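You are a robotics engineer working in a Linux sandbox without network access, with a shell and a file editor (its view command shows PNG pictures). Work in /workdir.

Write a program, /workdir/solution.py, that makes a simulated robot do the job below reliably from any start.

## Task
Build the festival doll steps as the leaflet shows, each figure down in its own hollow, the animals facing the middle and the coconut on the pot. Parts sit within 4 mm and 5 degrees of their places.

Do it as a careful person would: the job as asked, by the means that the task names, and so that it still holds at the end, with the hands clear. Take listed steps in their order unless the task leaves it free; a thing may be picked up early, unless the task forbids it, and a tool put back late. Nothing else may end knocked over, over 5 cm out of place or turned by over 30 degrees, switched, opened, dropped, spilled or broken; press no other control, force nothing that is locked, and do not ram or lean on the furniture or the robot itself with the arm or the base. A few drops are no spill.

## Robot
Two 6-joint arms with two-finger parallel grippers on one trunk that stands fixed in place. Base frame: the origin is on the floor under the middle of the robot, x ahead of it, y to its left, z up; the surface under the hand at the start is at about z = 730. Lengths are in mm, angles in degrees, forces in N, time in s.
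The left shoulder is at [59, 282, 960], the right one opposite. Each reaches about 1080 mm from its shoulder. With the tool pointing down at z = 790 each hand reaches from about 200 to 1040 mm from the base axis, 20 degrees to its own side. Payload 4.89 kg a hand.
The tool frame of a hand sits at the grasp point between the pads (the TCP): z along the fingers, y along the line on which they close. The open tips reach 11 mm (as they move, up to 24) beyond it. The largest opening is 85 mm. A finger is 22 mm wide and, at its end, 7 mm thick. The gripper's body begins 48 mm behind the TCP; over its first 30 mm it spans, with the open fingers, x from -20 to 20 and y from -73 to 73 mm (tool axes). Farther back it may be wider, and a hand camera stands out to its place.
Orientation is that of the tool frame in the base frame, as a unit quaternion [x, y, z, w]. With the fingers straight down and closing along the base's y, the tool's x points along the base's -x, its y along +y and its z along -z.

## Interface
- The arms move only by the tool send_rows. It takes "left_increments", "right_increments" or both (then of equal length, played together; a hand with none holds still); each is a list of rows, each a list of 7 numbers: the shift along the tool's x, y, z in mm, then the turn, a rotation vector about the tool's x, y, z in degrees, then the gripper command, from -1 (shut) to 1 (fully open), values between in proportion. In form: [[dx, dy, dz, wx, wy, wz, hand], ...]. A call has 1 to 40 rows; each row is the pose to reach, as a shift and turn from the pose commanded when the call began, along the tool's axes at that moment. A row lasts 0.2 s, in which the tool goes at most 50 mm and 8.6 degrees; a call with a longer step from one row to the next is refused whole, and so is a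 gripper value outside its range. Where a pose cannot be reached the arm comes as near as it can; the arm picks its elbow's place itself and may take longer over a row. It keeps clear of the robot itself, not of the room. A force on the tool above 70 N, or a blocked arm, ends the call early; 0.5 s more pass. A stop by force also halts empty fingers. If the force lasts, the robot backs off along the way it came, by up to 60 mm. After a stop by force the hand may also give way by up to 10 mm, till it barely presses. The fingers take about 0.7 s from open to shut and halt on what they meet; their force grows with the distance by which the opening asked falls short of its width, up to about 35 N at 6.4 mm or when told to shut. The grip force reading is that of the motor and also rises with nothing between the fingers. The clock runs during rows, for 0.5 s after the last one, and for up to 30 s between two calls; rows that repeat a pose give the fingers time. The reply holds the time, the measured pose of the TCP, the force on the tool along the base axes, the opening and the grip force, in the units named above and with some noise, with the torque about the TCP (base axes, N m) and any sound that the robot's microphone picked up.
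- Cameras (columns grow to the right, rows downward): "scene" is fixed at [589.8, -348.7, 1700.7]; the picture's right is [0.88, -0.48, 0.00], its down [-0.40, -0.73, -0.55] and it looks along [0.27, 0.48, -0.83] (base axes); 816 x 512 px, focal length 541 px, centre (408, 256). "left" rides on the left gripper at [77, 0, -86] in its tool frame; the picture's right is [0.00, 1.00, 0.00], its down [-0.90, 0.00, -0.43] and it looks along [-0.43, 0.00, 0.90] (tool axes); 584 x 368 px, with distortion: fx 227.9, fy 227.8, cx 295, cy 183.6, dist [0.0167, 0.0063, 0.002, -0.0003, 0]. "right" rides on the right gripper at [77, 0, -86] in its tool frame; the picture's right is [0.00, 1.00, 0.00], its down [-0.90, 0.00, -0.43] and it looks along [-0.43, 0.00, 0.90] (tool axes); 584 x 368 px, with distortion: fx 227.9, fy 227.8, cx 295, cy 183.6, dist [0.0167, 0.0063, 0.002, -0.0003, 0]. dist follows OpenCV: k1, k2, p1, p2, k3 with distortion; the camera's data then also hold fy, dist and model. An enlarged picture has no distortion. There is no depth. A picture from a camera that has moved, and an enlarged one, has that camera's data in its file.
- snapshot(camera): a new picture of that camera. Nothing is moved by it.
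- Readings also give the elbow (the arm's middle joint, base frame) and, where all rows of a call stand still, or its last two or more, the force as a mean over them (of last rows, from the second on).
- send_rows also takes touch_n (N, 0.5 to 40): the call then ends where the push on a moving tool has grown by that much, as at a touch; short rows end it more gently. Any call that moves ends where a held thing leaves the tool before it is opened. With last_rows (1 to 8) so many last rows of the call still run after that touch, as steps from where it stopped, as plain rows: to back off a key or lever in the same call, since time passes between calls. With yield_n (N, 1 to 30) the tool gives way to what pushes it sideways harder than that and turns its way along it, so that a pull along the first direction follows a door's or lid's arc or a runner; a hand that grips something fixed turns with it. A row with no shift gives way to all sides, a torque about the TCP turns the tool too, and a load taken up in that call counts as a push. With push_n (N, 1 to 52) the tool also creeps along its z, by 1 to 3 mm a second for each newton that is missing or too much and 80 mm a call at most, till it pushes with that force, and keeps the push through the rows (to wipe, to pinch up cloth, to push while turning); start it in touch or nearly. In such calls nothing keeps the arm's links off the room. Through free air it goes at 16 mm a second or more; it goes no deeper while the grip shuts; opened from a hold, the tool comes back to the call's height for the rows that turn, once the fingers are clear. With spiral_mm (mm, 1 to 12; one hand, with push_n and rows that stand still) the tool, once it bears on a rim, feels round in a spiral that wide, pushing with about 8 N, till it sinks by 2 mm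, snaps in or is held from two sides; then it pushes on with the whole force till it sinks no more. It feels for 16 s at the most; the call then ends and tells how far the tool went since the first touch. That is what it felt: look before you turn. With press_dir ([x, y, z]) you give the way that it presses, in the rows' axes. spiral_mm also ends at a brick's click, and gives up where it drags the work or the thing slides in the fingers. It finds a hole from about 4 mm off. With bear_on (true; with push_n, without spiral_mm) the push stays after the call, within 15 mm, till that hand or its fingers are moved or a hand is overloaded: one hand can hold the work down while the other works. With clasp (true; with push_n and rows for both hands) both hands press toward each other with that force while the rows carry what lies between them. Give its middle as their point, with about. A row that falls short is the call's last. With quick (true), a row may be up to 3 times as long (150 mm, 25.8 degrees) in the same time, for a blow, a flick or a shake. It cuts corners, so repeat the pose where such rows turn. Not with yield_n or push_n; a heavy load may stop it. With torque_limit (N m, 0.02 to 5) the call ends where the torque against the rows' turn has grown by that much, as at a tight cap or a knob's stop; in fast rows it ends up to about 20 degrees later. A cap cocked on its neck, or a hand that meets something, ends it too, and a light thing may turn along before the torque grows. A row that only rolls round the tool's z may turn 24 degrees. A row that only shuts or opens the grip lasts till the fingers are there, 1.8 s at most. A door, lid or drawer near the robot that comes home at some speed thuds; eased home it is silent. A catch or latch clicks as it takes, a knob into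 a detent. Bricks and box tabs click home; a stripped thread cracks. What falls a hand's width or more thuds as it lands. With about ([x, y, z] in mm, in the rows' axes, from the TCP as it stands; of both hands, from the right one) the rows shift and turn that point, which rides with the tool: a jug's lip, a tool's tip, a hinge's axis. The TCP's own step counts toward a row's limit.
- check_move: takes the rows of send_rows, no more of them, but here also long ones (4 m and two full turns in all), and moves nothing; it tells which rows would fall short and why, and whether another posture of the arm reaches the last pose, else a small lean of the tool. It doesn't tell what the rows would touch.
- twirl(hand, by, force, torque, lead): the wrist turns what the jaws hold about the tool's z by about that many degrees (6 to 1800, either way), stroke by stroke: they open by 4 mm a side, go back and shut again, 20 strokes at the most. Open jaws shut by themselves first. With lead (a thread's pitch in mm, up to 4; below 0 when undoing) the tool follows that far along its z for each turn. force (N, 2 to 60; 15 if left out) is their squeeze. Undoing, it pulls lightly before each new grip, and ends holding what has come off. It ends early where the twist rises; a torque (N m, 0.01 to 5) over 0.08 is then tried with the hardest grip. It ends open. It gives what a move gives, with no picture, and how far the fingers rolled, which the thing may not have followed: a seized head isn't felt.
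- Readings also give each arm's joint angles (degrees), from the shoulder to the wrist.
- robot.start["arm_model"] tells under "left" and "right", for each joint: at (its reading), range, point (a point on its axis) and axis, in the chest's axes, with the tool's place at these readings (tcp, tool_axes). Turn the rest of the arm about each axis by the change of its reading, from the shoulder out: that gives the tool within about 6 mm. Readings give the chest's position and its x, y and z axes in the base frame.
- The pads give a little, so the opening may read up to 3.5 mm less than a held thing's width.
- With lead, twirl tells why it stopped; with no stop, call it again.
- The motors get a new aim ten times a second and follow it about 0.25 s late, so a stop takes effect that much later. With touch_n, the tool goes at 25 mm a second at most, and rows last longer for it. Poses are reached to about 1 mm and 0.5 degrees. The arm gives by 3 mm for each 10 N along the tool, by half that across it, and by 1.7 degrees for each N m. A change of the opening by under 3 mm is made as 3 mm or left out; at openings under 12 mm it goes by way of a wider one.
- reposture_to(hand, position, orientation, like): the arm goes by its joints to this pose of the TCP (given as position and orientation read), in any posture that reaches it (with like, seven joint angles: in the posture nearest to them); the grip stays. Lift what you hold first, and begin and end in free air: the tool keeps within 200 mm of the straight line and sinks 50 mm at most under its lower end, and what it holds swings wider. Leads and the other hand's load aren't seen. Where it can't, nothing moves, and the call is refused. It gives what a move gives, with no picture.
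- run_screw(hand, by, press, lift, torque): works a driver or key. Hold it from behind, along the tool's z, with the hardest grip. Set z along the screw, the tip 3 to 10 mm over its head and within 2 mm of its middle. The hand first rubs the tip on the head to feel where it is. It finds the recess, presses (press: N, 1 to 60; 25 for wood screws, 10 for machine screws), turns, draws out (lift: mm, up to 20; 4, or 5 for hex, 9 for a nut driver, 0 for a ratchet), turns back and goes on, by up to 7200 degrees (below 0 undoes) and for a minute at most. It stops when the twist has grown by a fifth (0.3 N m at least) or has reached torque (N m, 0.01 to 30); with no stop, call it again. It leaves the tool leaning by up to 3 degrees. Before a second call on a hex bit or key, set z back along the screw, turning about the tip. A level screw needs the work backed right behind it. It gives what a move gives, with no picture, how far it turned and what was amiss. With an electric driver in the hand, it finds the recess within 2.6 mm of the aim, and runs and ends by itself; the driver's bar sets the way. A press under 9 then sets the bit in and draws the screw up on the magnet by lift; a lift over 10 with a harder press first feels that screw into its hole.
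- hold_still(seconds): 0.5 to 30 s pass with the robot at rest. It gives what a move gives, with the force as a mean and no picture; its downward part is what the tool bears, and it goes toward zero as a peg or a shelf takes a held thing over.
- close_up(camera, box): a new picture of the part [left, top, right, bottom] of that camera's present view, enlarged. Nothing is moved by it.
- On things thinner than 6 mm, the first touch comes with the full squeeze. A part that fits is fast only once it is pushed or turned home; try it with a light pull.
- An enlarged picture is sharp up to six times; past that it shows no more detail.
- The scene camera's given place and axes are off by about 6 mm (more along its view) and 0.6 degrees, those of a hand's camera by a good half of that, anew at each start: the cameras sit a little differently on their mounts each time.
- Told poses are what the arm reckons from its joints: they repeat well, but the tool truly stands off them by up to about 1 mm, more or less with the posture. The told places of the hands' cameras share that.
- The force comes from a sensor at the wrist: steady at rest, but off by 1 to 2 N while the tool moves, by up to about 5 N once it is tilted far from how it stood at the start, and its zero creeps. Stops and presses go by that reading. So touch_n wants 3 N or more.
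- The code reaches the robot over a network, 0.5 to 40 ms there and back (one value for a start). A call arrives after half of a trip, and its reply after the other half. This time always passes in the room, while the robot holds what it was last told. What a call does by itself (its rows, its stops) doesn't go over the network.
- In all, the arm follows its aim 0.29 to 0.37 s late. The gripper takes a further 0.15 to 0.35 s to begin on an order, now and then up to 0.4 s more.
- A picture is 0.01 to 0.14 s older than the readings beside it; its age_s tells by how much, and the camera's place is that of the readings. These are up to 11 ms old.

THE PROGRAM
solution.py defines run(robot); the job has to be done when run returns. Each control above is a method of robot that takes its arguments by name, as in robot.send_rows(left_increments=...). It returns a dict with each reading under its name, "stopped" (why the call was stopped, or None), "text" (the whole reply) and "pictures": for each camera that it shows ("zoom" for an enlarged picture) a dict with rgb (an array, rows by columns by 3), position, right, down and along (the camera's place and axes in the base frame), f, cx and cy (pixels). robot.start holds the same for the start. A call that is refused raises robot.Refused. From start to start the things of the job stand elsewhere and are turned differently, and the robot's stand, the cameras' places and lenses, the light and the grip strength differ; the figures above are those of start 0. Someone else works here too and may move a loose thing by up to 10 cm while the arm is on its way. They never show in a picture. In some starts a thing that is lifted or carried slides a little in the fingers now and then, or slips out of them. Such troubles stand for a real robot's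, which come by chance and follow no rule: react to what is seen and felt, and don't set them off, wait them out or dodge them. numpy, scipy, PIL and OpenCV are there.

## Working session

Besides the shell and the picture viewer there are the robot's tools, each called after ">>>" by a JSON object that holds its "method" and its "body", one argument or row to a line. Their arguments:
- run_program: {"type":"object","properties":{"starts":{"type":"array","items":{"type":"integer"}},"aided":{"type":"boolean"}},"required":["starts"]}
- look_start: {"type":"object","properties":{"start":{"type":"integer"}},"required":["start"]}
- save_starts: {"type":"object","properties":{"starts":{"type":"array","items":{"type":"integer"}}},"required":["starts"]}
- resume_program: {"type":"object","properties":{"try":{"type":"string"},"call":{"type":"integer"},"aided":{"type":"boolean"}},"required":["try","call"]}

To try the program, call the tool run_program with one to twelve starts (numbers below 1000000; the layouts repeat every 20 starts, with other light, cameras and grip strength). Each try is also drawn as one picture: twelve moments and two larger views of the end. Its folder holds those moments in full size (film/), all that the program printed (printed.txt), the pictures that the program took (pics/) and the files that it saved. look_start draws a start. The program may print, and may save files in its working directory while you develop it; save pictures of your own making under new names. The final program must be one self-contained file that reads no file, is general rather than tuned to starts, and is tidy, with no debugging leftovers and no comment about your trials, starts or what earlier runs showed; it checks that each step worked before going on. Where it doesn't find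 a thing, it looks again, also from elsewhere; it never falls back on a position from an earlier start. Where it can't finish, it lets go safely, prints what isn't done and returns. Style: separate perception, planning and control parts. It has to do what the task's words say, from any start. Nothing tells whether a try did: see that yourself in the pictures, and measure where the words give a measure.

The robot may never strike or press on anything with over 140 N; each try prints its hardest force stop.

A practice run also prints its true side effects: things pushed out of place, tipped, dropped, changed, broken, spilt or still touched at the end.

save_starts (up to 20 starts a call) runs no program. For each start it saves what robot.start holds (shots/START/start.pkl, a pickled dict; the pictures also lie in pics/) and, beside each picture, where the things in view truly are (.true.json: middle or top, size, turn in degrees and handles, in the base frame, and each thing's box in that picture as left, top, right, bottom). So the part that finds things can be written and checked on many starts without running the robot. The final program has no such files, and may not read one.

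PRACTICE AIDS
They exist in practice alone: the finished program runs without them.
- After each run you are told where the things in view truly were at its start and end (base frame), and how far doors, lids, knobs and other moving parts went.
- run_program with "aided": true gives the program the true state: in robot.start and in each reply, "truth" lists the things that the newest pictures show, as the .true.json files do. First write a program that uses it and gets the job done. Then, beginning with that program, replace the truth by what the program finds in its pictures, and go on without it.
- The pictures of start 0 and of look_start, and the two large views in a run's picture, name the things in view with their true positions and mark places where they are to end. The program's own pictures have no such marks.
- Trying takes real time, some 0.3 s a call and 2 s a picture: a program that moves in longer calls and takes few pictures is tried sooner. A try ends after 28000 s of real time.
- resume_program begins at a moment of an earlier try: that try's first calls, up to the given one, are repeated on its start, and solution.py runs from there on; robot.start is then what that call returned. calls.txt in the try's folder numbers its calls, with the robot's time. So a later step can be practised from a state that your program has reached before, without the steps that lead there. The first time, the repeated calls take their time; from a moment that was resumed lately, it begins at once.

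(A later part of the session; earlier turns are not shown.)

>>> {"method": "run_program", "body": {
  "starts": [20,21,23,24,26,27,28,29,31,36],
  "aided": true
}}

```text
start 20: the program ran to its end; ended at 789 s after 331 calls; force stops 0; side effects: none; picture: runs/016_start20/film.png
truly, at the start (base frame, mm): grooved stand base middle [839.0, 234.0, 739.0], turned -87.0 degrees; stepped side middle [911.0, 527.0, 805.0], turned -88.0 degrees; stepped side middle [950.0, 529.0, 805.0], turned -88.0 degrees; patterned apron middle [872.0, 526.0, 752.0], turned -88.0 degrees; painted arch middle [986.0, -69.0, 795.0], turned -82.0 degrees; stand tread middle [674.0, 517.0, 743.0], turned -88.0 degrees; stand tread middle [748.0, 521.0, 743.0], turned -88.0 degrees; stand tread middle [822.0, 524.0, 743.0], turned -88.0 degrees; toy parrot middle [894.0, -81.0, 764.0], turned 8.0 degrees; toy pot middle [731.0, -164.0, 756.0], turned -82.0 degrees; toy parrot middle [789.0, 26.0, 764.0], turned 8.0 degrees; toy elephant middle [822.0, -212.0, 761.0], turned -172.0 degrees; toy tower middle [888.0, -21.0, 767.0], turned -82.0 degrees; toy elephant middle [705.0, 14.0, 761.0], turned -172.0 degrees; toy cow middle [809.0, -93.0, 765.0], turned 8.0 degrees; toy drum middle [715.0, -45.0, 761.0], turned -82.0 degrees
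truly, at the end (base frame, mm): grooved stand base middle [759.0, 201.0, 739.0], turned -87.0 degrees; stepped side middle [778.0, 300.0, 802.0], turned 3.0 degrees; stepped side middle [789.0, 104.0, 802.0], turned 3.0 degrees; patterned apron middle [707.0, 198.0, 763.0], turned -87.0 degrees; painted arch middle [858.0, 207.0, 889.0], turned -87.0 degrees; stand tread middle [721.0, 199.0, 783.0], turned -87.0 degrees; stand tread middle [825.0, 205.0, 863.0], turned -87.0 degrees; stand tread middle [773.0, 202.0, 823.0], turned -87.0 degrees; toy parrot middle [821.0, 268.0, 889.0], turned -90.0 degrees; toy pot middle [825.0, 205.0, 881.0], turned -55.0 degrees; toy parrot middle [828.0, 143.0, 889.0], turned 93.0 degrees; toy elephant middle [769.0, 259.0, 846.0], turned -85.0 degrees; toy tower middle [773.0, 202.0, 852.0], turned -87.0 degrees; toy elephant middle [777.0, 144.0, 846.0], turned 92.0 degrees; toy cow middle [723.0, 141.0, 810.0], turned 94.0 degrees; toy drum middle [722.0, 199.0, 806.0], turned -88.0 degrees
left side: the base is not where it was
The doll steps are built.
sim 789 cpu 265 wall 3035 calls 331 pics 133 MB 308

start 21: the program ran to its end; ended at 1035 s after 429 calls; force stops 0; side effects: none; picture: runs/016_start21/film.png
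truly, at the start (base frame, mm): grooved stand base middle [852.0, 209.0, 739.0], turned -89.0 degrees; stepped side middle [904.0, 505.0, 805.0], turned -87.0 degrees; stepped side middle [943.0, 507.0, 805.0], turned -87.0 degrees; patterned apron middle [865.0, 503.0, 752.0], turned -87.0 degrees; painted arch middle [961.0, -83.0, 795.0], turned -87.0 degrees; stand tread middle [668.0, 493.0, 743.0], turned -87.0 degrees; stand tread middle [742.0, 497.0, 743.0], turned -87.0 degrees; stand tread middle [816.0, 500.0, 743.0], turned -87.0 degrees; toy parrot middle [869.0, -87.0, 764.0], turned 3.0 degrees; toy pot middle [699.0, -155.0, 756.0], turned -87.0 degrees; toy parrot middle [774.0, 29.0, 764.0], turned 3.0 degrees; toy elephant middle [785.0, -211.0, 761.0], turned -177.0 degrees; toy tower middle [869.0, -27.0, 767.0], turned -87.0 degrees; toy elephant middle [689.0, 25.0, 761.0], turned -177.0 degrees; toy cow middle [783.0, -91.0, 765.0], turned 3.0 degrees; toy drum middle [694.0, -35.0, 761.0], turned -87.0 degrees
truly, at the end (base frame, mm): grooved stand base middle [852.0, 209.0, 739.0], turned -89.0 degrees; stepped side middle [875.0, 308.0, 802.0], turned 1.0 degrees; stepped side middle [879.0, 112.0, 802.0], turned 1.0 degrees; patterned apron middle [800.0, 200.0, 777.0], turned -89.0 degrees; painted arch middle [951.0, 211.0, 889.0], turned -89.0 degrees; stand tread middle [32.0, -194.0, 51.0], turned -160.0 degrees; stand tread middle [734.0, 506.0, 743.0], turned -90.0 degrees; stand tread middle [656.0, 149.0, 742.0], turned -166.0 degrees; toy parrot middle [869.0, -87.0, 764.0], turned 3.0 degrees; toy pot middle [699.0, -155.0, 756.0], turned -87.0 degrees; toy parrot middle [774.0, 29.0, 764.0], turned 3.0 degrees; toy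 elephant middle [785.0, -211.0, 761.0], turned -177.0 degrees; toy tower middle [869.0, -27.0, 767.0], turned -87.0 degrees; toy elephant middle [694.0, 22.0, 761.0], turned -173.0 degrees; toy cow middle [783.0, -91.0, 765.0], turned 3.0 degrees; toy drum middle [694.0, -35.0, 761.0], turned -87.0 degrees
right side: the side slipped out of the fingers
right side: the side was not gripped
right side: the side is not where it was
right side: the side is not where it was
right side: the side does not go into its place
right side: the side was not gripped
right side: the side does not show in the other hand
right side: the side was not gripped
right side: the side did not stay in its place
apron: the apron cannot be taken as planned
low tread: the tread does not go into its place
low tread: the tread does not go into its place
low tread: the tread slipped out of the fingers
low tread: the tread slipped out of the fingers
low tread: the tread does not go into its place
low tread: the tread slipped out of the fingers
low tread: the tread does not go into its place
low tread: the tread does not go into its place
low tread: the tread slipped out of the fingers
Not done: low tread, middle tread, top tread, pot, left parrot, right parrot, coconut, tower, left elephant, right elephant, drum, left cow, right cow, basket, left lamp, right lamp
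sim 1036 cpu 316 wall 4386 calls 429 pics 162 MB 334

start 23: the program ran to its end; ended at 685 s after 309 calls; force stops 0; side effects: none; picture: runs/016_start23/film.png
truly, at the start (base frame, mm): grooved stand base middle [858.0, 236.0, 739.0], turned -91.0 degrees; stepped side middle [898.0, 518.0, 805.0], turned -89.0 degrees; stepped side middle [937.0, 518.0, 805.0], turned -89.0 degrees; patterned apron middle [859.0, 517.0, 752.0], turned -89.0 degrees; painted arch middle [950.0, -93.0, 795.0], turned -93.0 degrees; stand tread middle [661.0, 514.0, 743.0], turned -89.0 degrees; stand tread middle [735.0, 515.0, 743.0], turned -89.0 degrees; stand tread middle [809.0, 516.0, 743.0], turned -89.0 degrees; toy parrot middle [858.0, -87.0, 764.0], turned -3.0 degrees; toy pot middle [682.0, -137.0, 756.0], turned -93.0 degrees; toy parrot middle [776.0, 38.0, 764.0], turned -3.0 degrees; toy elephant middle [762.0, -202.0, 761.0], turned 177.0 degrees; toy tower middle [864.0, -27.0, 767.0], turned -93.0 degrees; toy elephant middle [691.0, 43.0, 761.0], turned 177.0 degrees; toy cow middle [773.0, -82.0, 765.0], turned -3.0 degrees; toy drum middle [689.0, -17.0, 761.0], turned -93.0 degrees
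truly, at the end (base frame, mm): grooved stand base middle [833.0, 237.0, 739.0], turned -91.0 degrees; stepped side middle [859.0, 334.0, 802.0], turned -1.0 degrees; stepped side middle [856.0, 138.0, 802.0], turned -1.0 degrees; patterned apron middle [780.0, 222.0, 778.0], turned -91.0 degrees; painted arch middle [931.0, 235.0, 889.0], turned -91.0 degrees; stand tread middle [696.0, 171.0, 751.0], turned 61.0 degrees; stand tread middle [677.0, 488.0, 743.0], turned -120.0 degrees; stand tread middle [797.0, 621.0, 743.0], turned -90.0 degrees; toy parrot middle [858.0, -87.0, 764.0], turned -3.0 degrees; toy pot middle [682.0, -137.0, 756.0], turned -93.0 degrees; toy parrot middle [776.0, 38.0, 764.0], turned -3.0 degrees; toy elephant middle [762.0, -202.0, 761.0], turned 177.0 degrees; toy tower middle [864.0, -27.0, 767.0], turned -93.0 degrees; toy elephant middle [691.0, 43.0, 761.0], turned 177.0 degrees; toy cow middle [773.0, -82.0, 765.0], turned -3.0 degrees; toy drum middle [689.0, -17.0, 761.0], turned -93.0 degrees
low tread: the tread does not go into its place
low tread: the tread does not go into its place
low tread: the tread slipped out of the fingers
low tread: the tread is not where it was
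low tread: the tread does not go into its place
low tread: the tread does not go into its place
low tread: the tread does not go into its place
low tread: the tread does not go into its place
Not done: low tread, middle tread, top tread, pot, left parrot, right parrot, coconut, tower, left elephant, right elephant, drum, left cow, right cow, basket, left lamp, right lamp
sim 685 cpu 201 wall 2828 calls 309 pics 120 MB 338

start 24: the program ran to its end; ended at 772 s after 343 calls; force stops 0; side effects: none; picture: runs/016_start24/film.png
truly, at the start (base frame, mm): grooved stand base middle [837.0, 223.0, 739.0], turned -86.0 degrees; stepped side middle [917.0, 510.0, 805.0], turned -95.0 degrees; stepped side middle [956.0, 507.0, 805.0], turned -95.0 degrees; patterned apron middle [878.0, 514.0, 752.0], turned -95.0 degrees; painted arch middle [990.0, -114.0, 795.0], turned -98.0 degrees; stand tread middle [681.0, 531.0, 743.0], turned -95.0 degrees; stand tread middle [754.0, 525.0, 743.0], turned -95.0 degrees; stand tread middle [828.0, 518.0, 743.0], turned -95.0 degrees; toy parrot middle [899.0, -102.0, 764.0], turned -8.0 degrees; toy pot middle [719.0, -139.0, 756.0], turned -98.0 degrees; toy parrot middle [825.0, 29.0, 764.0], turned -8.0 degrees; toy elephant middle [794.0, -209.0, 761.0], turned 172.0 degrees; toy tower middle [908.0, -43.0, 767.0], turned -98.0 degrees; toy elephant middle [741.0, 40.0, 761.0], turned 172.0 degrees; toy cow middle [813.0, -91.0, 765.0], turned -8.0 degrees; toy drum middle [735.0, -20.0, 761.0], turned -98.0 degrees
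truly, at the end (base frame, mm): grooved stand base middle [837.0, 222.0, 739.0], turned -86.0 degrees; stepped side middle [855.0, 322.0, 802.0], turned 4.0 degrees; stepped side middle [869.0, 126.0, 802.0], turned 4.0 degrees; patterned apron middle [785.0, 218.0, 763.0], turned -86.0 degrees; painted arch middle [936.0, 230.0, 889.0], turned -86.0 degrees; stand tread middle [799.0, 220.0, 783.0], turned -86.0 degrees; stand tread middle [851.0, 223.0, 823.0], turned -86.0 degrees; stand tread middle [903.0, 227.0, 863.0], turned -86.0 degrees; toy parrot middle [899.0, 290.0, 889.0], turned -87.0 degrees; toy pot middle [903.0, 227.0, 881.0], turned -120.0 degrees; toy parrot middle [908.0, 165.0, 889.0], turned 96.0 degrees; toy elephant middle [854.0, 165.0, 846.0], turned 93.0 degrees; toy tower middle [851.0, 224.0, 852.0], turned -86.0 degrees; toy elephant middle [847.0, 281.0, 846.0], turned -85.0 degrees; toy cow middle [803.0, 162.0, 810.0], turned 95.0 degrees; toy drum middle [799.0, 220.0, 806.0], turned -95.0 degrees
The doll steps are built.
sim 772 cpu 219 wall 2943 calls 343 pics 134 MB 304

start 26: the program ran to its end; ended at 1143 s after 449 calls; force stops 0; side effects: none; picture: runs/016_start26/film.png
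truly, at the start (base frame, mm): grooved stand base middle [819.0, 222.0, 739.0], turned -90.0 degrees; stepped side middle [902.0, 529.0, 805.0], turned -94.0 degrees; stepped side middle [940.0, 526.0, 805.0], turned -94.0 degrees; patterned apron middle [863.0, 532.0, 752.0], turned -94.0 degrees; painted arch middle [973.0, -72.0, 795.0], turned -79.0 degrees; stand tread middle [665.0, 546.0, 743.0], turned -94.0 degrees; stand tread middle [739.0, 541.0, 743.0], turned -94.0 degrees; stand tread middle [813.0, 536.0, 743.0], turned -94.0 degrees; toy parrot middle [882.0, -89.0, 764.0], turned 11.0 degrees; toy pot middle [724.0, -181.0, 756.0], turned -79.0 degrees; toy parrot middle [771.0, 11.0, 764.0], turned 11.0 degrees; toy elephant middle [817.0, -224.0, 761.0], turned -169.0 degrees; toy tower middle [873.0, -30.0, 767.0], turned -79.0 degrees; toy elephant middle [688.0, -5.0, 761.0], turned -169.0 degrees; toy cow middle [798.0, -106.0, 765.0], turned 11.0 degrees; toy drum middle [701.0, -63.0, 761.0], turned -79.0 degrees
truly, at the end (base frame, mm): grooved stand base middle [819.0, 222.0, 739.0], turned -90.0 degrees; stepped side middle [844.0, 320.0, 802.0], turned 0.0 degrees; stepped side middle [845.0, 124.0, 802.0], turned 0.0 degrees; patterned apron middle [767.0, 221.0, 763.0], turned -90.0 degrees; painted arch middle [918.0, 222.0, 889.0], turned -90.0 degrees; stand tread middle [781.0, 222.0, 783.0], turned -90.0 degrees; stand tread middle [833.0, 222.0, 823.0], turned -90.0 degrees; stand tread middle [885.0, 222.0, 863.0], turned -90.0 degrees; toy parrot middle [885.0, 160.0, 889.0], turned 92.0 degrees; toy pot middle [885.0, 222.0, 881.0], turned -105.0 degrees; toy parrot middle [732.0, 436.0, 748.0], turned 63.0 degrees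; toy elephant middle [832.0, 165.0, 846.0], turned 90.0 degrees; toy tower middle [833.0, 222.0, 852.0], turned -89.0 degrees; toy elephant middle [832.0, 280.0, 846.0], turned -89.0 degrees; toy cow middle [781.0, 279.0, 810.0], turned -89.0 degrees; toy drum middle [781.0, 222.0, 806.0], turned -85.0 degrees
left parrot: the parrot slipped out of the fingers
right parrot: the parrot slipped out of the fingers
Not done: right parrot
sim 1143 cpu 446 wall 4158 calls 449 pics 173 MB 310

start 27: the program ran to its end; ended at 763 s after 306 calls; force stops 0; side effects: none; picture: runs/016_start27/film.png
truly, at the start (base frame, mm): grooved stand base middle [807.0, 231.0, 739.0], turned -92.0 degrees; stepped side middle [912.0, 549.0, 805.0], turned -94.0 degrees; stepped side middle [951.0, 546.0, 805.0], turned -94.0 degrees; patterned apron middle [873.0, 552.0, 752.0], turned -94.0 degrees; painted arch middle [953.0, -112.0, 795.0], turned -93.0 degrees; stand tread middle [675.0, 568.0, 743.0], turned -94.0 degrees; stand tread middle [749.0, 562.0, 743.0], turned -94.0 degrees; stand tread middle [823.0, 556.0, 743.0], turned -94.0 degrees; toy parrot middle [861.0, -107.0, 764.0], turned -3.0 degrees; toy pot middle [685.0, -157.0, 756.0], turned -93.0 degrees; toy parrot middle [778.0, 18.0, 764.0], turned -3.0 degrees; toy elephant middle [765.0, -222.0, 761.0], turned 177.0 degrees; toy tower middle [867.0, -47.0, 767.0], turned -93.0 degrees; toy elephant middle [693.0, 22.0, 761.0], turned 177.0 degrees; toy cow middle [775.0, -102.0, 765.0], turned -3.0 degrees; toy drum middle [692.0, -38.0, 761.0], turned -93.0 degrees
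truly, at the end (base frame, mm): grooved stand base middle [812.0, 230.0, 739.0], turned -92.0 degrees; stepped side middle [847.0, 431.0, 751.0], turned 3.0 degrees; stepped side middle [817.0, 88.0, 750.0], turned -9.0 degrees; patterned apron middle [697.0, 613.0, 752.0], turned 90.0 degrees; painted arch middle [976.0, 236.0, 744.0], turned -91.0 degrees; stand tread middle [731.0, 5.0, 743.0], turned 150.0 degrees; stand tread middle [749.0, 562.0, 743.0], turned -94.0 degrees; stand tread middle [823.0, 556.0, 743.0], turned -95.0 degrees; toy parrot middle [861.0, -107.0, 764.0], turned -3.0 degrees; toy pot middle [685.0, -157.0, 756.0], turned -93.0 degrees; toy parrot middle [683.0, 463.0, 764.0], turned 0.0 degrees; toy elephant middle [765.0, -222.0, 761.0], turned 177.0 degrees; toy tower middle [866.0, -49.0, 767.0], turned -96.0 degrees; toy elephant middle [901.0, 551.0, 761.0], turned 60.0 degrees; toy cow middle [775.0, -102.0, 765.0], turned -3.0 degrees; toy drum middle [692.0, -38.0, 761.0], turned -93.0 degrees
low tread: the tread does not go into its place
low tread: the tread slipped out of the fingers
apron: the parrot is not where it was
apron: the base is not where it was
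arch: the arch did not stay in its place
arch: the arch did not stay in its place
arch: the arch did not stay in its place
arch: no arch can be taken
arch: no arch can be taken
arch: no arch can be taken
arch: no arch can be taken
arch: no arch can be taken
arch: no arch can be taken
arch: no arch can be taken
Not done: arch, apron, low tread, middle tread, top tread, pot, left parrot, right parrot, coconut, tower, left elephant, right elephant, drum, left cow, right cow, basket, left lamp, right lamp
sim 763 cpu 262 wall 2969 calls 306 pics 120 MB 340

start 28: the program ran to its end; ended at 835 s after 369 calls; force stops 0; side effects: none; picture: runs/016_start28/film.png
truly, at the start (base frame, mm): grooved stand base middle [849.0, 217.0, 739.0], turned -93.0 degrees; stepped side middle [903.0, 509.0, 805.0], turned -87.0 degrees; stepped side middle [942.0, 511.0, 805.0], turned -87.0 degrees; patterned apron middle [864.0, 507.0, 752.0], turned -87.0 degrees; painted arch middle [959.0, -93.0, 795.0], turned -91.0 degrees; stand tread middle [666.0, 498.0, 743.0], turned -87.0 degrees; stand tread middle [740.0, 502.0, 743.0], turned -87.0 degrees; stand tread middle [814.0, 505.0, 743.0], turned -87.0 degrees; toy parrot middle [867.0, -91.0, 764.0], turned -1.0 degrees; toy pot middle [693.0, -149.0, 756.0], turned -91.0 degrees; toy parrot middle [778.0, 30.0, 764.0], turned -1.0 degrees; toy elephant middle [775.0, -210.0, 761.0], turned 179.0 degrees; toy tower middle [870.0, -31.0, 767.0], turned -91.0 degrees; toy elephant middle [694.0, 31.0, 761.0], turned 179.0 degrees; toy cow middle [781.0, -90.0, 765.0], turned -1.0 degrees; toy drum middle [695.0, -29.0, 761.0], turned -91.0 degrees
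truly, at the end (base frame, mm): grooved stand base middle [824.0, 218.0, 739.0], turned -93.0 degrees; stepped side middle [854.0, 315.0, 802.0], turned -3.0 degrees; stepped side middle [844.0, 119.0, 802.0], turned -3.0 degrees; patterned apron middle [771.0, 202.0, 777.0], turned -93.0 degrees; painted arch middle [923.0, 214.0, 889.0], turned -93.0 degrees; stand tread middle [778.0, 221.0, 797.0], turned 87.0 degrees; stand tread middle [740.0, 502.0, 743.0], turned -87.0 degrees; stand tread middle [814.0, 505.0, 743.0], turned -87.0 degrees; toy parrot middle [867.0, -91.0, 764.0], turned -1.0 degrees; toy pot middle [693.0, -149.0, 756.0], turned -91.0 degrees; toy parrot middle [778.0, 30.0, 764.0], turned -1.0 degrees; toy elephant middle [775.0, -210.0, 761.0], turned 179.0 degrees; toy tower middle [870.0, -31.0, 767.0], turned -91.0 degrees; toy elephant middle [694.0, 31.0, 761.0], turned 179.0 degrees; toy cow middle [781.0, -90.0, 765.0], turned -1.0 degrees; toy drum middle [695.0, -29.0, 761.0], turned -91.0 degrees
arch: the arch is not where it was
arch: the arch did not stay in its place
low tread: the tread does not go into its place
low tread: the tread does not go into its place
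low tread: the tread does not go into its place
low tread: the tread does not go into its place
low tread: the tread does not go into its place
low tread: the tread does not go into its place
low tread: the tread does not go into its place
Not done: low tread, middle tread, top tread, pot, left parrot, right parrot, coconut, tower, left elephant, right elephant, drum, left cow, right cow, basket, left lamp, right lamp
sim 835 cpu 227 wall 3376 calls 369 pics 145 MB 323

start 29: the program ran to its end; ended at 890 s after 395 calls; force stops 0; side effects: none; picture: runs/016_start29/film.png
truly, at the start (base frame, mm): grooved stand base middle [863.0, 226.0, 739.0], turned -93.0 degrees; stepped side middle [917.0, 530.0, 805.0], turned -98.0 degrees; stepped side middle [955.0, 525.0, 805.0], turned -98.0 degrees; patterned apron middle [878.0, 536.0, 752.0], turned -98.0 degrees; painted arch middle [956.0, -70.0, 795.0], turned -85.0 degrees; stand tread middle [682.0, 562.0, 743.0], turned -98.0 degrees; stand tread middle [755.0, 552.0, 743.0], turned -98.0 degrees; stand tread middle [828.0, 542.0, 743.0], turned -98.0 degrees; toy parrot middle [865.0, -78.0, 764.0], turned 5.0 degrees; toy pot middle [697.0, -153.0, 756.0], turned -85.0 degrees; toy parrot middle [765.0, 34.0, 764.0], turned 5.0 degrees; toy elephant middle [785.0, -205.0, 761.0], turned -175.0 degrees; toy tower middle [862.0, -18.0, 767.0], turned -85.0 degrees; toy elephant middle [680.0, 27.0, 761.0], turned -175.0 degrees; toy cow middle [779.0, -85.0, 765.0], turned 5.0 degrees; toy drum middle [687.0, -33.0, 761.0], turned -85.0 degrees
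truly, at the end (base frame, mm): grooved stand base middle [828.0, 229.0, 739.0], turned -93.0 degrees; stepped side middle [858.0, 326.0, 802.0], turned -3.0 degrees; stepped side middle [848.0, 130.0, 802.0], turned -3.0 degrees; patterned apron middle [776.0, 232.0, 763.0], turned -93.0 degrees; painted arch middle [927.0, 224.0, 889.0], turned -93.0 degrees; stand tread middle [790.0, 231.0, 783.0], turned -93.0 degrees; stand tread middle [841.0, 229.0, 823.0], turned -93.0 degrees; stand tread middle [894.0, 226.0, 863.0], turned -93.0 degrees; toy parrot middle [891.0, 163.0, 889.0], turned 89.0 degrees; toy pot middle [894.0, 226.0, 881.0], turned -96.0 degrees; toy parrot middle [897.0, 288.0, 889.0], turned -94.0 degrees; toy elephant middle [837.0, 171.0, 846.0], turned 86.0 degrees; toy tower middle [841.0, 229.0, 852.0], turned -93.0 degrees; toy elephant middle [845.0, 287.0, 846.0], turned -92.0 degrees; toy cow middle [786.0, 174.0, 810.0], turned 87.0 degrees; toy drum middle [790.0, 231.0, 806.0], turned -84.0 degrees
apron: the apron does not sit right
apron: the apron does not go into its place
right parrot: the left arm has no free way
right parrot: the left arm has no free way
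The doll steps are built.
sim 890 cpu 229 wall 3397 calls 395 pics 153 MB 306

start 31: the program ran to its end; ended at 570 s after 243 calls; force stops 0; side effects: none; picture: runs/016_start31/film.png
truly, at the start (base frame, mm): grooved stand base middle [830.0, 226.0, 739.0], turned -91.0 degrees; stepped side middle [903.0, 540.0, 805.0], turned -95.0 degrees; stepped side middle [942.0, 537.0, 805.0], turned -95.0 degrees; patterned apron middle [864.0, 543.0, 752.0], turned -95.0 degrees; painted arch middle [968.0, -84.0, 795.0], turned -83.0 degrees; stand tread middle [667.0, 560.0, 743.0], turned -95.0 degrees; stand tread middle [740.0, 554.0, 743.0], turned -95.0 degrees; stand tread middle [814.0, 547.0, 743.0], turned -95.0 degrees; toy parrot middle [877.0, -94.0, 764.0], turned 7.0 degrees; toy pot middle [712.0, -174.0, 756.0], turned -83.0 degrees; toy parrot middle [774.0, 15.0, 764.0], turned 7.0 degrees; toy elephant middle [801.0, -224.0, 761.0], turned -173.0 degrees; toy tower middle [872.0, -34.0, 767.0], turned -83.0 degrees; toy elephant middle [689.0, 5.0, 761.0], turned -173.0 degrees; toy cow middle [791.0, -104.0, 765.0], turned 7.0 degrees; toy drum middle [698.0, -54.0, 761.0], turned -83.0 degrees
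truly, at the end (base frame, mm): grooved stand base middle [796.0, 227.0, 739.0], turned -92.0 degrees; stepped side middle [823.0, 324.0, 802.0], turned -2.0 degrees; stepped side middle [817.0, 128.0, 802.0], turned -2.0 degrees; patterned apron middle [743.0, 228.0, 763.0], turned -92.0 degrees; painted arch middle [894.0, 224.0, 889.0], turned -92.0 degrees; stand tread middle [758.0, 227.0, 783.0], turned -92.0 degrees; stand tread middle [740.0, 554.0, 743.0], turned -95.0 degrees; stand tread middle [814.0, 547.0, 743.0], turned -95.0 degrees; toy parrot middle [877.0, -94.0, 764.0], turned 7.0 degrees; toy pot middle [712.0, -174.0, 756.0], turned -83.0 degrees; toy parrot middle [774.0, 15.0, 764.0], turned 7.0 degrees; toy elephant middle [801.0, -224.0, 761.0], turned -173.0 degrees; toy tower middle [872.0, -34.0, 767.0], turned -83.0 degrees; toy elephant middle [689.0, 5.0, 761.0], turned -173.0 degrees; toy cow middle [791.0, -104.0, 765.0], turned 7.0 degrees; toy drum middle [698.0, -54.0, 761.0], turned -83.0 degrees
apron: the apron does not sit right
apron: the apron does not sit right
apron: the apron does not sit right
apron: the apron does not sit right
apron: the apron does not sit right
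apron: the apron does not sit right
apron: the apron does not sit right
low tread: the tread slipped out of the fingers
apron: no apron can be taken
apron: no apron can be taken
apron: no apron can be taken
Not done: apron, middle tread, top tread, pot, left parrot, right parrot, coconut, tower, left elephant, right elephant, drum, left cow, right cow, basket, left lamp, right lamp
sim 570 cpu 213 wall 2277 calls 243 pics 96 MB 346

start 36: the program ran to its end; ended at 475 s after 191 calls; force stops 0; side effects: none; picture: runs/016_start36/film.png
truly, at the start (base frame, mm): grooved stand base middle [816.0, 224.0, 739.0], turned -91.0 degrees; stepped side middle [909.0, 516.0, 805.0], turned -96.0 degrees; stepped side middle [948.0, 512.0, 805.0], turned -96.0 degrees; patterned apron middle [870.0, 520.0, 752.0], turned -96.0 degrees; painted arch middle [990.0, -68.0, 795.0], turned -83.0 degrees; stand tread middle [673.0, 541.0, 743.0], turned -96.0 degrees; stand tread middle [747.0, 533.0, 743.0], turned -96.0 degrees; stand tread middle [821.0, 525.0, 743.0], turned -96.0 degrees; toy parrot middle [899.0, -79.0, 764.0], turned 7.0 degrees; toy pot middle [734.0, -159.0, 756.0], turned -83.0 degrees; toy parrot middle [795.0, 29.0, 764.0], turned 7.0 degrees; toy elephant middle [824.0, -209.0, 761.0], turned -173.0 degrees; toy tower middle [893.0, -19.0, 767.0], turned -83.0 degrees; toy elephant middle [711.0, 19.0, 761.0], turned -173.0 degrees; toy cow middle [813.0, -89.0, 765.0], turned 7.0 degrees; toy drum middle [720.0, -40.0, 761.0], turned -83.0 degrees
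truly, at the end (base frame, mm): grooved stand base middle [816.0, 224.0, 739.0], turned -91.0 degrees; stepped side middle [843.0, 322.0, 802.0], turned -1.0 degrees; stepped side middle [840.0, 126.0, 802.0], turned -1.0 degrees; patterned apron middle [764.0, 225.0, 763.0], turned -91.0 degrees; painted arch middle [916.0, 223.0, 889.0], turned -91.0 degrees; stand tread middle [836.0, 210.0, 849.0], turned -91.0 degrees; stand tread middle [778.0, 225.0, 783.0], turned -91.0 degrees; stand tread middle [830.0, 224.0, 823.0], turned -91.0 degrees; toy parrot middle [899.0, -79.0, 764.0], turned 7.0 degrees; toy pot middle [734.0, -159.0, 756.0], turned -83.0 degrees; toy parrot middle [738.0, 428.0, 764.0], turned 0.0 degrees; toy elephant middle [824.0, -209.0, 761.0], turned -173.0 degrees; toy tower middle [893.0, -19.0, 767.0], turned -83.0 degrees; toy elephant middle [711.0, 19.0, 761.0], turned -173.0 degrees; toy cow middle [813.0, -89.0, 765.0], turned 7.0 degrees; toy drum middle [720.0, -40.0, 761.0], turned -83.0 degrees
apron: the apron does not sit right
low tread: the tread slipped out of the fingers
low tread: the tread is not where it was
top tread: the tread slipped out of the fingers
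top tread: no tread can be taken
top tread: no tread can be taken
top tread: no tread can be taken
top tread: no tread can be taken
top tread: no tread can be taken
top tread: no tread can be taken
top tread: no tread can be taken
top tread: no tread can be taken
top tread: no tread can be taken
top tread: no tread can be taken
top tread: no tread can be taken
top tread: no tread can be taken
top tread: no tread can be taken
Not done: top tread, pot, left parrot, right parrot, coconut, tower, left elephant, right elephant, drum, left cow, right cow, basket, left lamp, right lamp
sim 475 cpu 167 wall 1874 calls 191 pics 74 MB 328
```

```bash
cd /workdir; for s in 23 28 31 24; do echo "--- $s"; awk '/FILL apron/{p=1} /FILL low/{p=0} p' runs/016_start$s/log.txt | grep -v "look\|travel\|gone" | head -13 | cut -c8-210; done
```

```text
--- 23
c97  ==== FILL apron cpu77
c97   reach left apron (860 517 768 t0 a83) w 7 g0.0
c100   locate apron True 0.78 [-1.1 0.0 -1.6 -0.0 -0.0 0.0] (859.0 517.2 734.6 y0.7 l0.3) true[-0.  -0.2  2.9]y-89.0
c102   slide left True {'touch_n': 6} err [0.3 -0.0 -0.1 -0.1 0.0 0.2] F [-0.1, -0.8, 0.8] w18.9
c103   close True w6.9/7.0 [0.0, -0.7, 1.3]
c104  slide left True  err [-0.1 -0.0 -0.2 -0.1 0.0 0.2] F [-0.3, 0.1, -0.6] w6.9
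c104  put
c108   inhand True 0.54 [0.9 10.1 -12.4 -9.0 0.1 -0.2]
c108   measure [0, 1] 0.16 0.64 held [0.9 9.7 -10.9 -9.2 0.3 -0.3] seat [-0.3 -0.3 0.6 -0.0 -0.2 -0.0] off [-7.4 10.2 30.7 -9.4 0.3 -0.2]
c108   check_grip w6.9/6.9
c110   slide left False {'touch_n': 9} err [0.6 0.6 7.5 -0.3 -0.2 -0.1] F [0.8, -0.2, 2.3] w6.9
c112   slide left True {'rest': 1} err [-0.6 -0.0 -0.2 -0.2 -0.1 -0.1] F [0.9, -0.9, 0.0] w14.1
c113   seated apron True 0.43 seat [-0.1 0.2 0.0 0.0 0.1 0.0] off [0.5 0.1 1.9 -0.6 -0.3 -0.0] true[ -0.5 -14.5  12.7]y-91.0
--- 28
c100 ==== FILL apron cpu102
c100  reach left apron (865 507 770 t0 a55) w 7 g0.0
c102   locate apron True 0.76 [-1.0 0.2 -2.1 0.0 -0.1 -0.1] (864.5 507.9 735.4 y2.5 l0.4) true[-0.4 -0.8  2.1]y-87.0
c104   slide left True {'touch_n': 6} err [-0.2 -0.1 -0.4 -0.1 0.2 -0.1] F [0.4, -0.3, 0.6] w19.3
c105   close True w6.8/7.0 [0.3, -0.1, 1.2]
c106  slide left True  err [-0.8 -0.1 -0.2 0.1 -0.2 -0.1] F [0.5, -0.5, -0.1] w6.8
c106  put
c110   inhand True 0.36 [0.5 14.3 -9.5 -8.7 0.9 -0.6]
c110   measure [0, 1] 0.15 0.67 held [0.6 12.8 -10.5 -9.6 0.9 -0.7] seat [-0.5 -0.4 0.7 -0.3 -0.6 0.2] off [-7.1 13.6 30.9 -9.2 1.2 -0.6]
c110   check_grip w6.8/6.8
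c112   slide left False {'touch_n': 9} err [0.7 -0.0 8.2 -0.7 0.1 -0.2] F [0.4, 0.2, 1.0] w6.8
c113   slide left True {'rest': 2} err [0.2 -0.1 -0.1 0.0 -0.1 0.3] F [0.7, 0.0, -0.7] w6.8
c115   inhand False 0.26 [0.0 0.0 0.0 0.0 -0.0 -0.0]
--- 31
c92  ==== FILL apron cpu80
c92   reach left apron (865 543 777 t0 a97) w 7 g1.0
c95    locate apron True 0.61 [-0.4 4.9 -2.1 -0.0 -0.0 -0.3] (864.8 548.4 734.4 y-4.9 l0.3) true[-0.8 -5.4  3.1]y-95.0
c97    slide left True {'touch_n': 6} err [-0.1 -0.1 0.5 0.2 0.2 0.3] F [0.1, 0.2, 0.5] w23.2
c98    close True w6.8/7.0 [0.2, 0.3, 0.5]
c99   slide left True  err [0.1 -0.3 0.5 0.2 0.2 0.3] F [-0.2, 0.2, -0.5] w6.8
c99   put
c103   inhand True 0.58 [-0.3 -5.3 -5.1 -7.6 0.1 0.2]
c103   measure [0, 1] 0.16 0.57 held [-0.3 -6.1 -3.9 -6.3 0.3 0.1] seat [0.1 -0.6 0.9 -0.2 -0.4 0.1] off [-9.1 -5.4 38.1 -6.1 0.7 -0.2]
c103   check_grip w6.8/6.8
c105   slide left True {'touch_n': 9} err [-0.1 0.1 0.9 -0.5 0.1 0.2] F [-0.2, 1.4, 2.7] w6.8
c107   slide left True {'rest': 1} err [-0.1 0.3 -0.0 0.1 -0.1 0.1] F [-0.3, 0.4, -0.5] w14.4
c108   seated apron True 0.43 seat [-0.2 0.0 0.1 0.0 0.0 0.1] off [0.1 0.4 -5.7 -0.5 0.1 -0.1] true[-0.7 -1.1  3.9]y-91.0
--- 24
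c90  ==== FILL apron cpu74
c90   reach left apron (879 513 768 t0 a88) w 7 g0.0
c92    locate apron True 0.6 [-1.0 0.2 -2.5 -0.0 0.2 0.1] (878.1 513.4 733.3 y174.9 l0.3) true[-0.2  0.6  4.2]y-95.0
c94    slide left True {'touch_n': 6} err [-0.3 0.3 0.2 0.1 -0.2 -0.1] F [0.3, -0.3, 0.5] w19.2
c95    close True w6.9/7.0 [0.5, -0.2, 0.7]
c96   slide left True  err [0.5 0.2 0.5 0.1 -0.2 -0.1] F [0.6, -0.4, -0.8] w6.9
c96   put
c100   inhand False 0.17 [0.0 0.0 0.0 0.0 -0.0 0.0]
c100   measure [1, 1] 0.45 0.53 held [1.1 0.4 4.7 0.1 -1.4 -0.3] seat [-0.1 -0.7 0.5 0.2 -0.3 -0.0] off [-8.3 0.6 46.4 0.1 -1.0 -0.3]
c101   slide left False {'touch_n': 9} err [0.1 0.5 4.9 0.1 -0.4 0.2] F [0.6, -0.2, 0.6] w6.9
c103   slide left True {'rest': 1} err [0.1 0.3 -0.1 0.1 -0.4 0.2] F [0.6, -0.5, -0.1] w14.0
c104   seated apron True 0.66 seat [-0.3 0.3 -0.2 -0.1 -0.1 0.1] off [-0.0 0.3 -2.5 -0.0 -0.0 0.2] true[-0.2 -0.7  2.2]y-86.0
```

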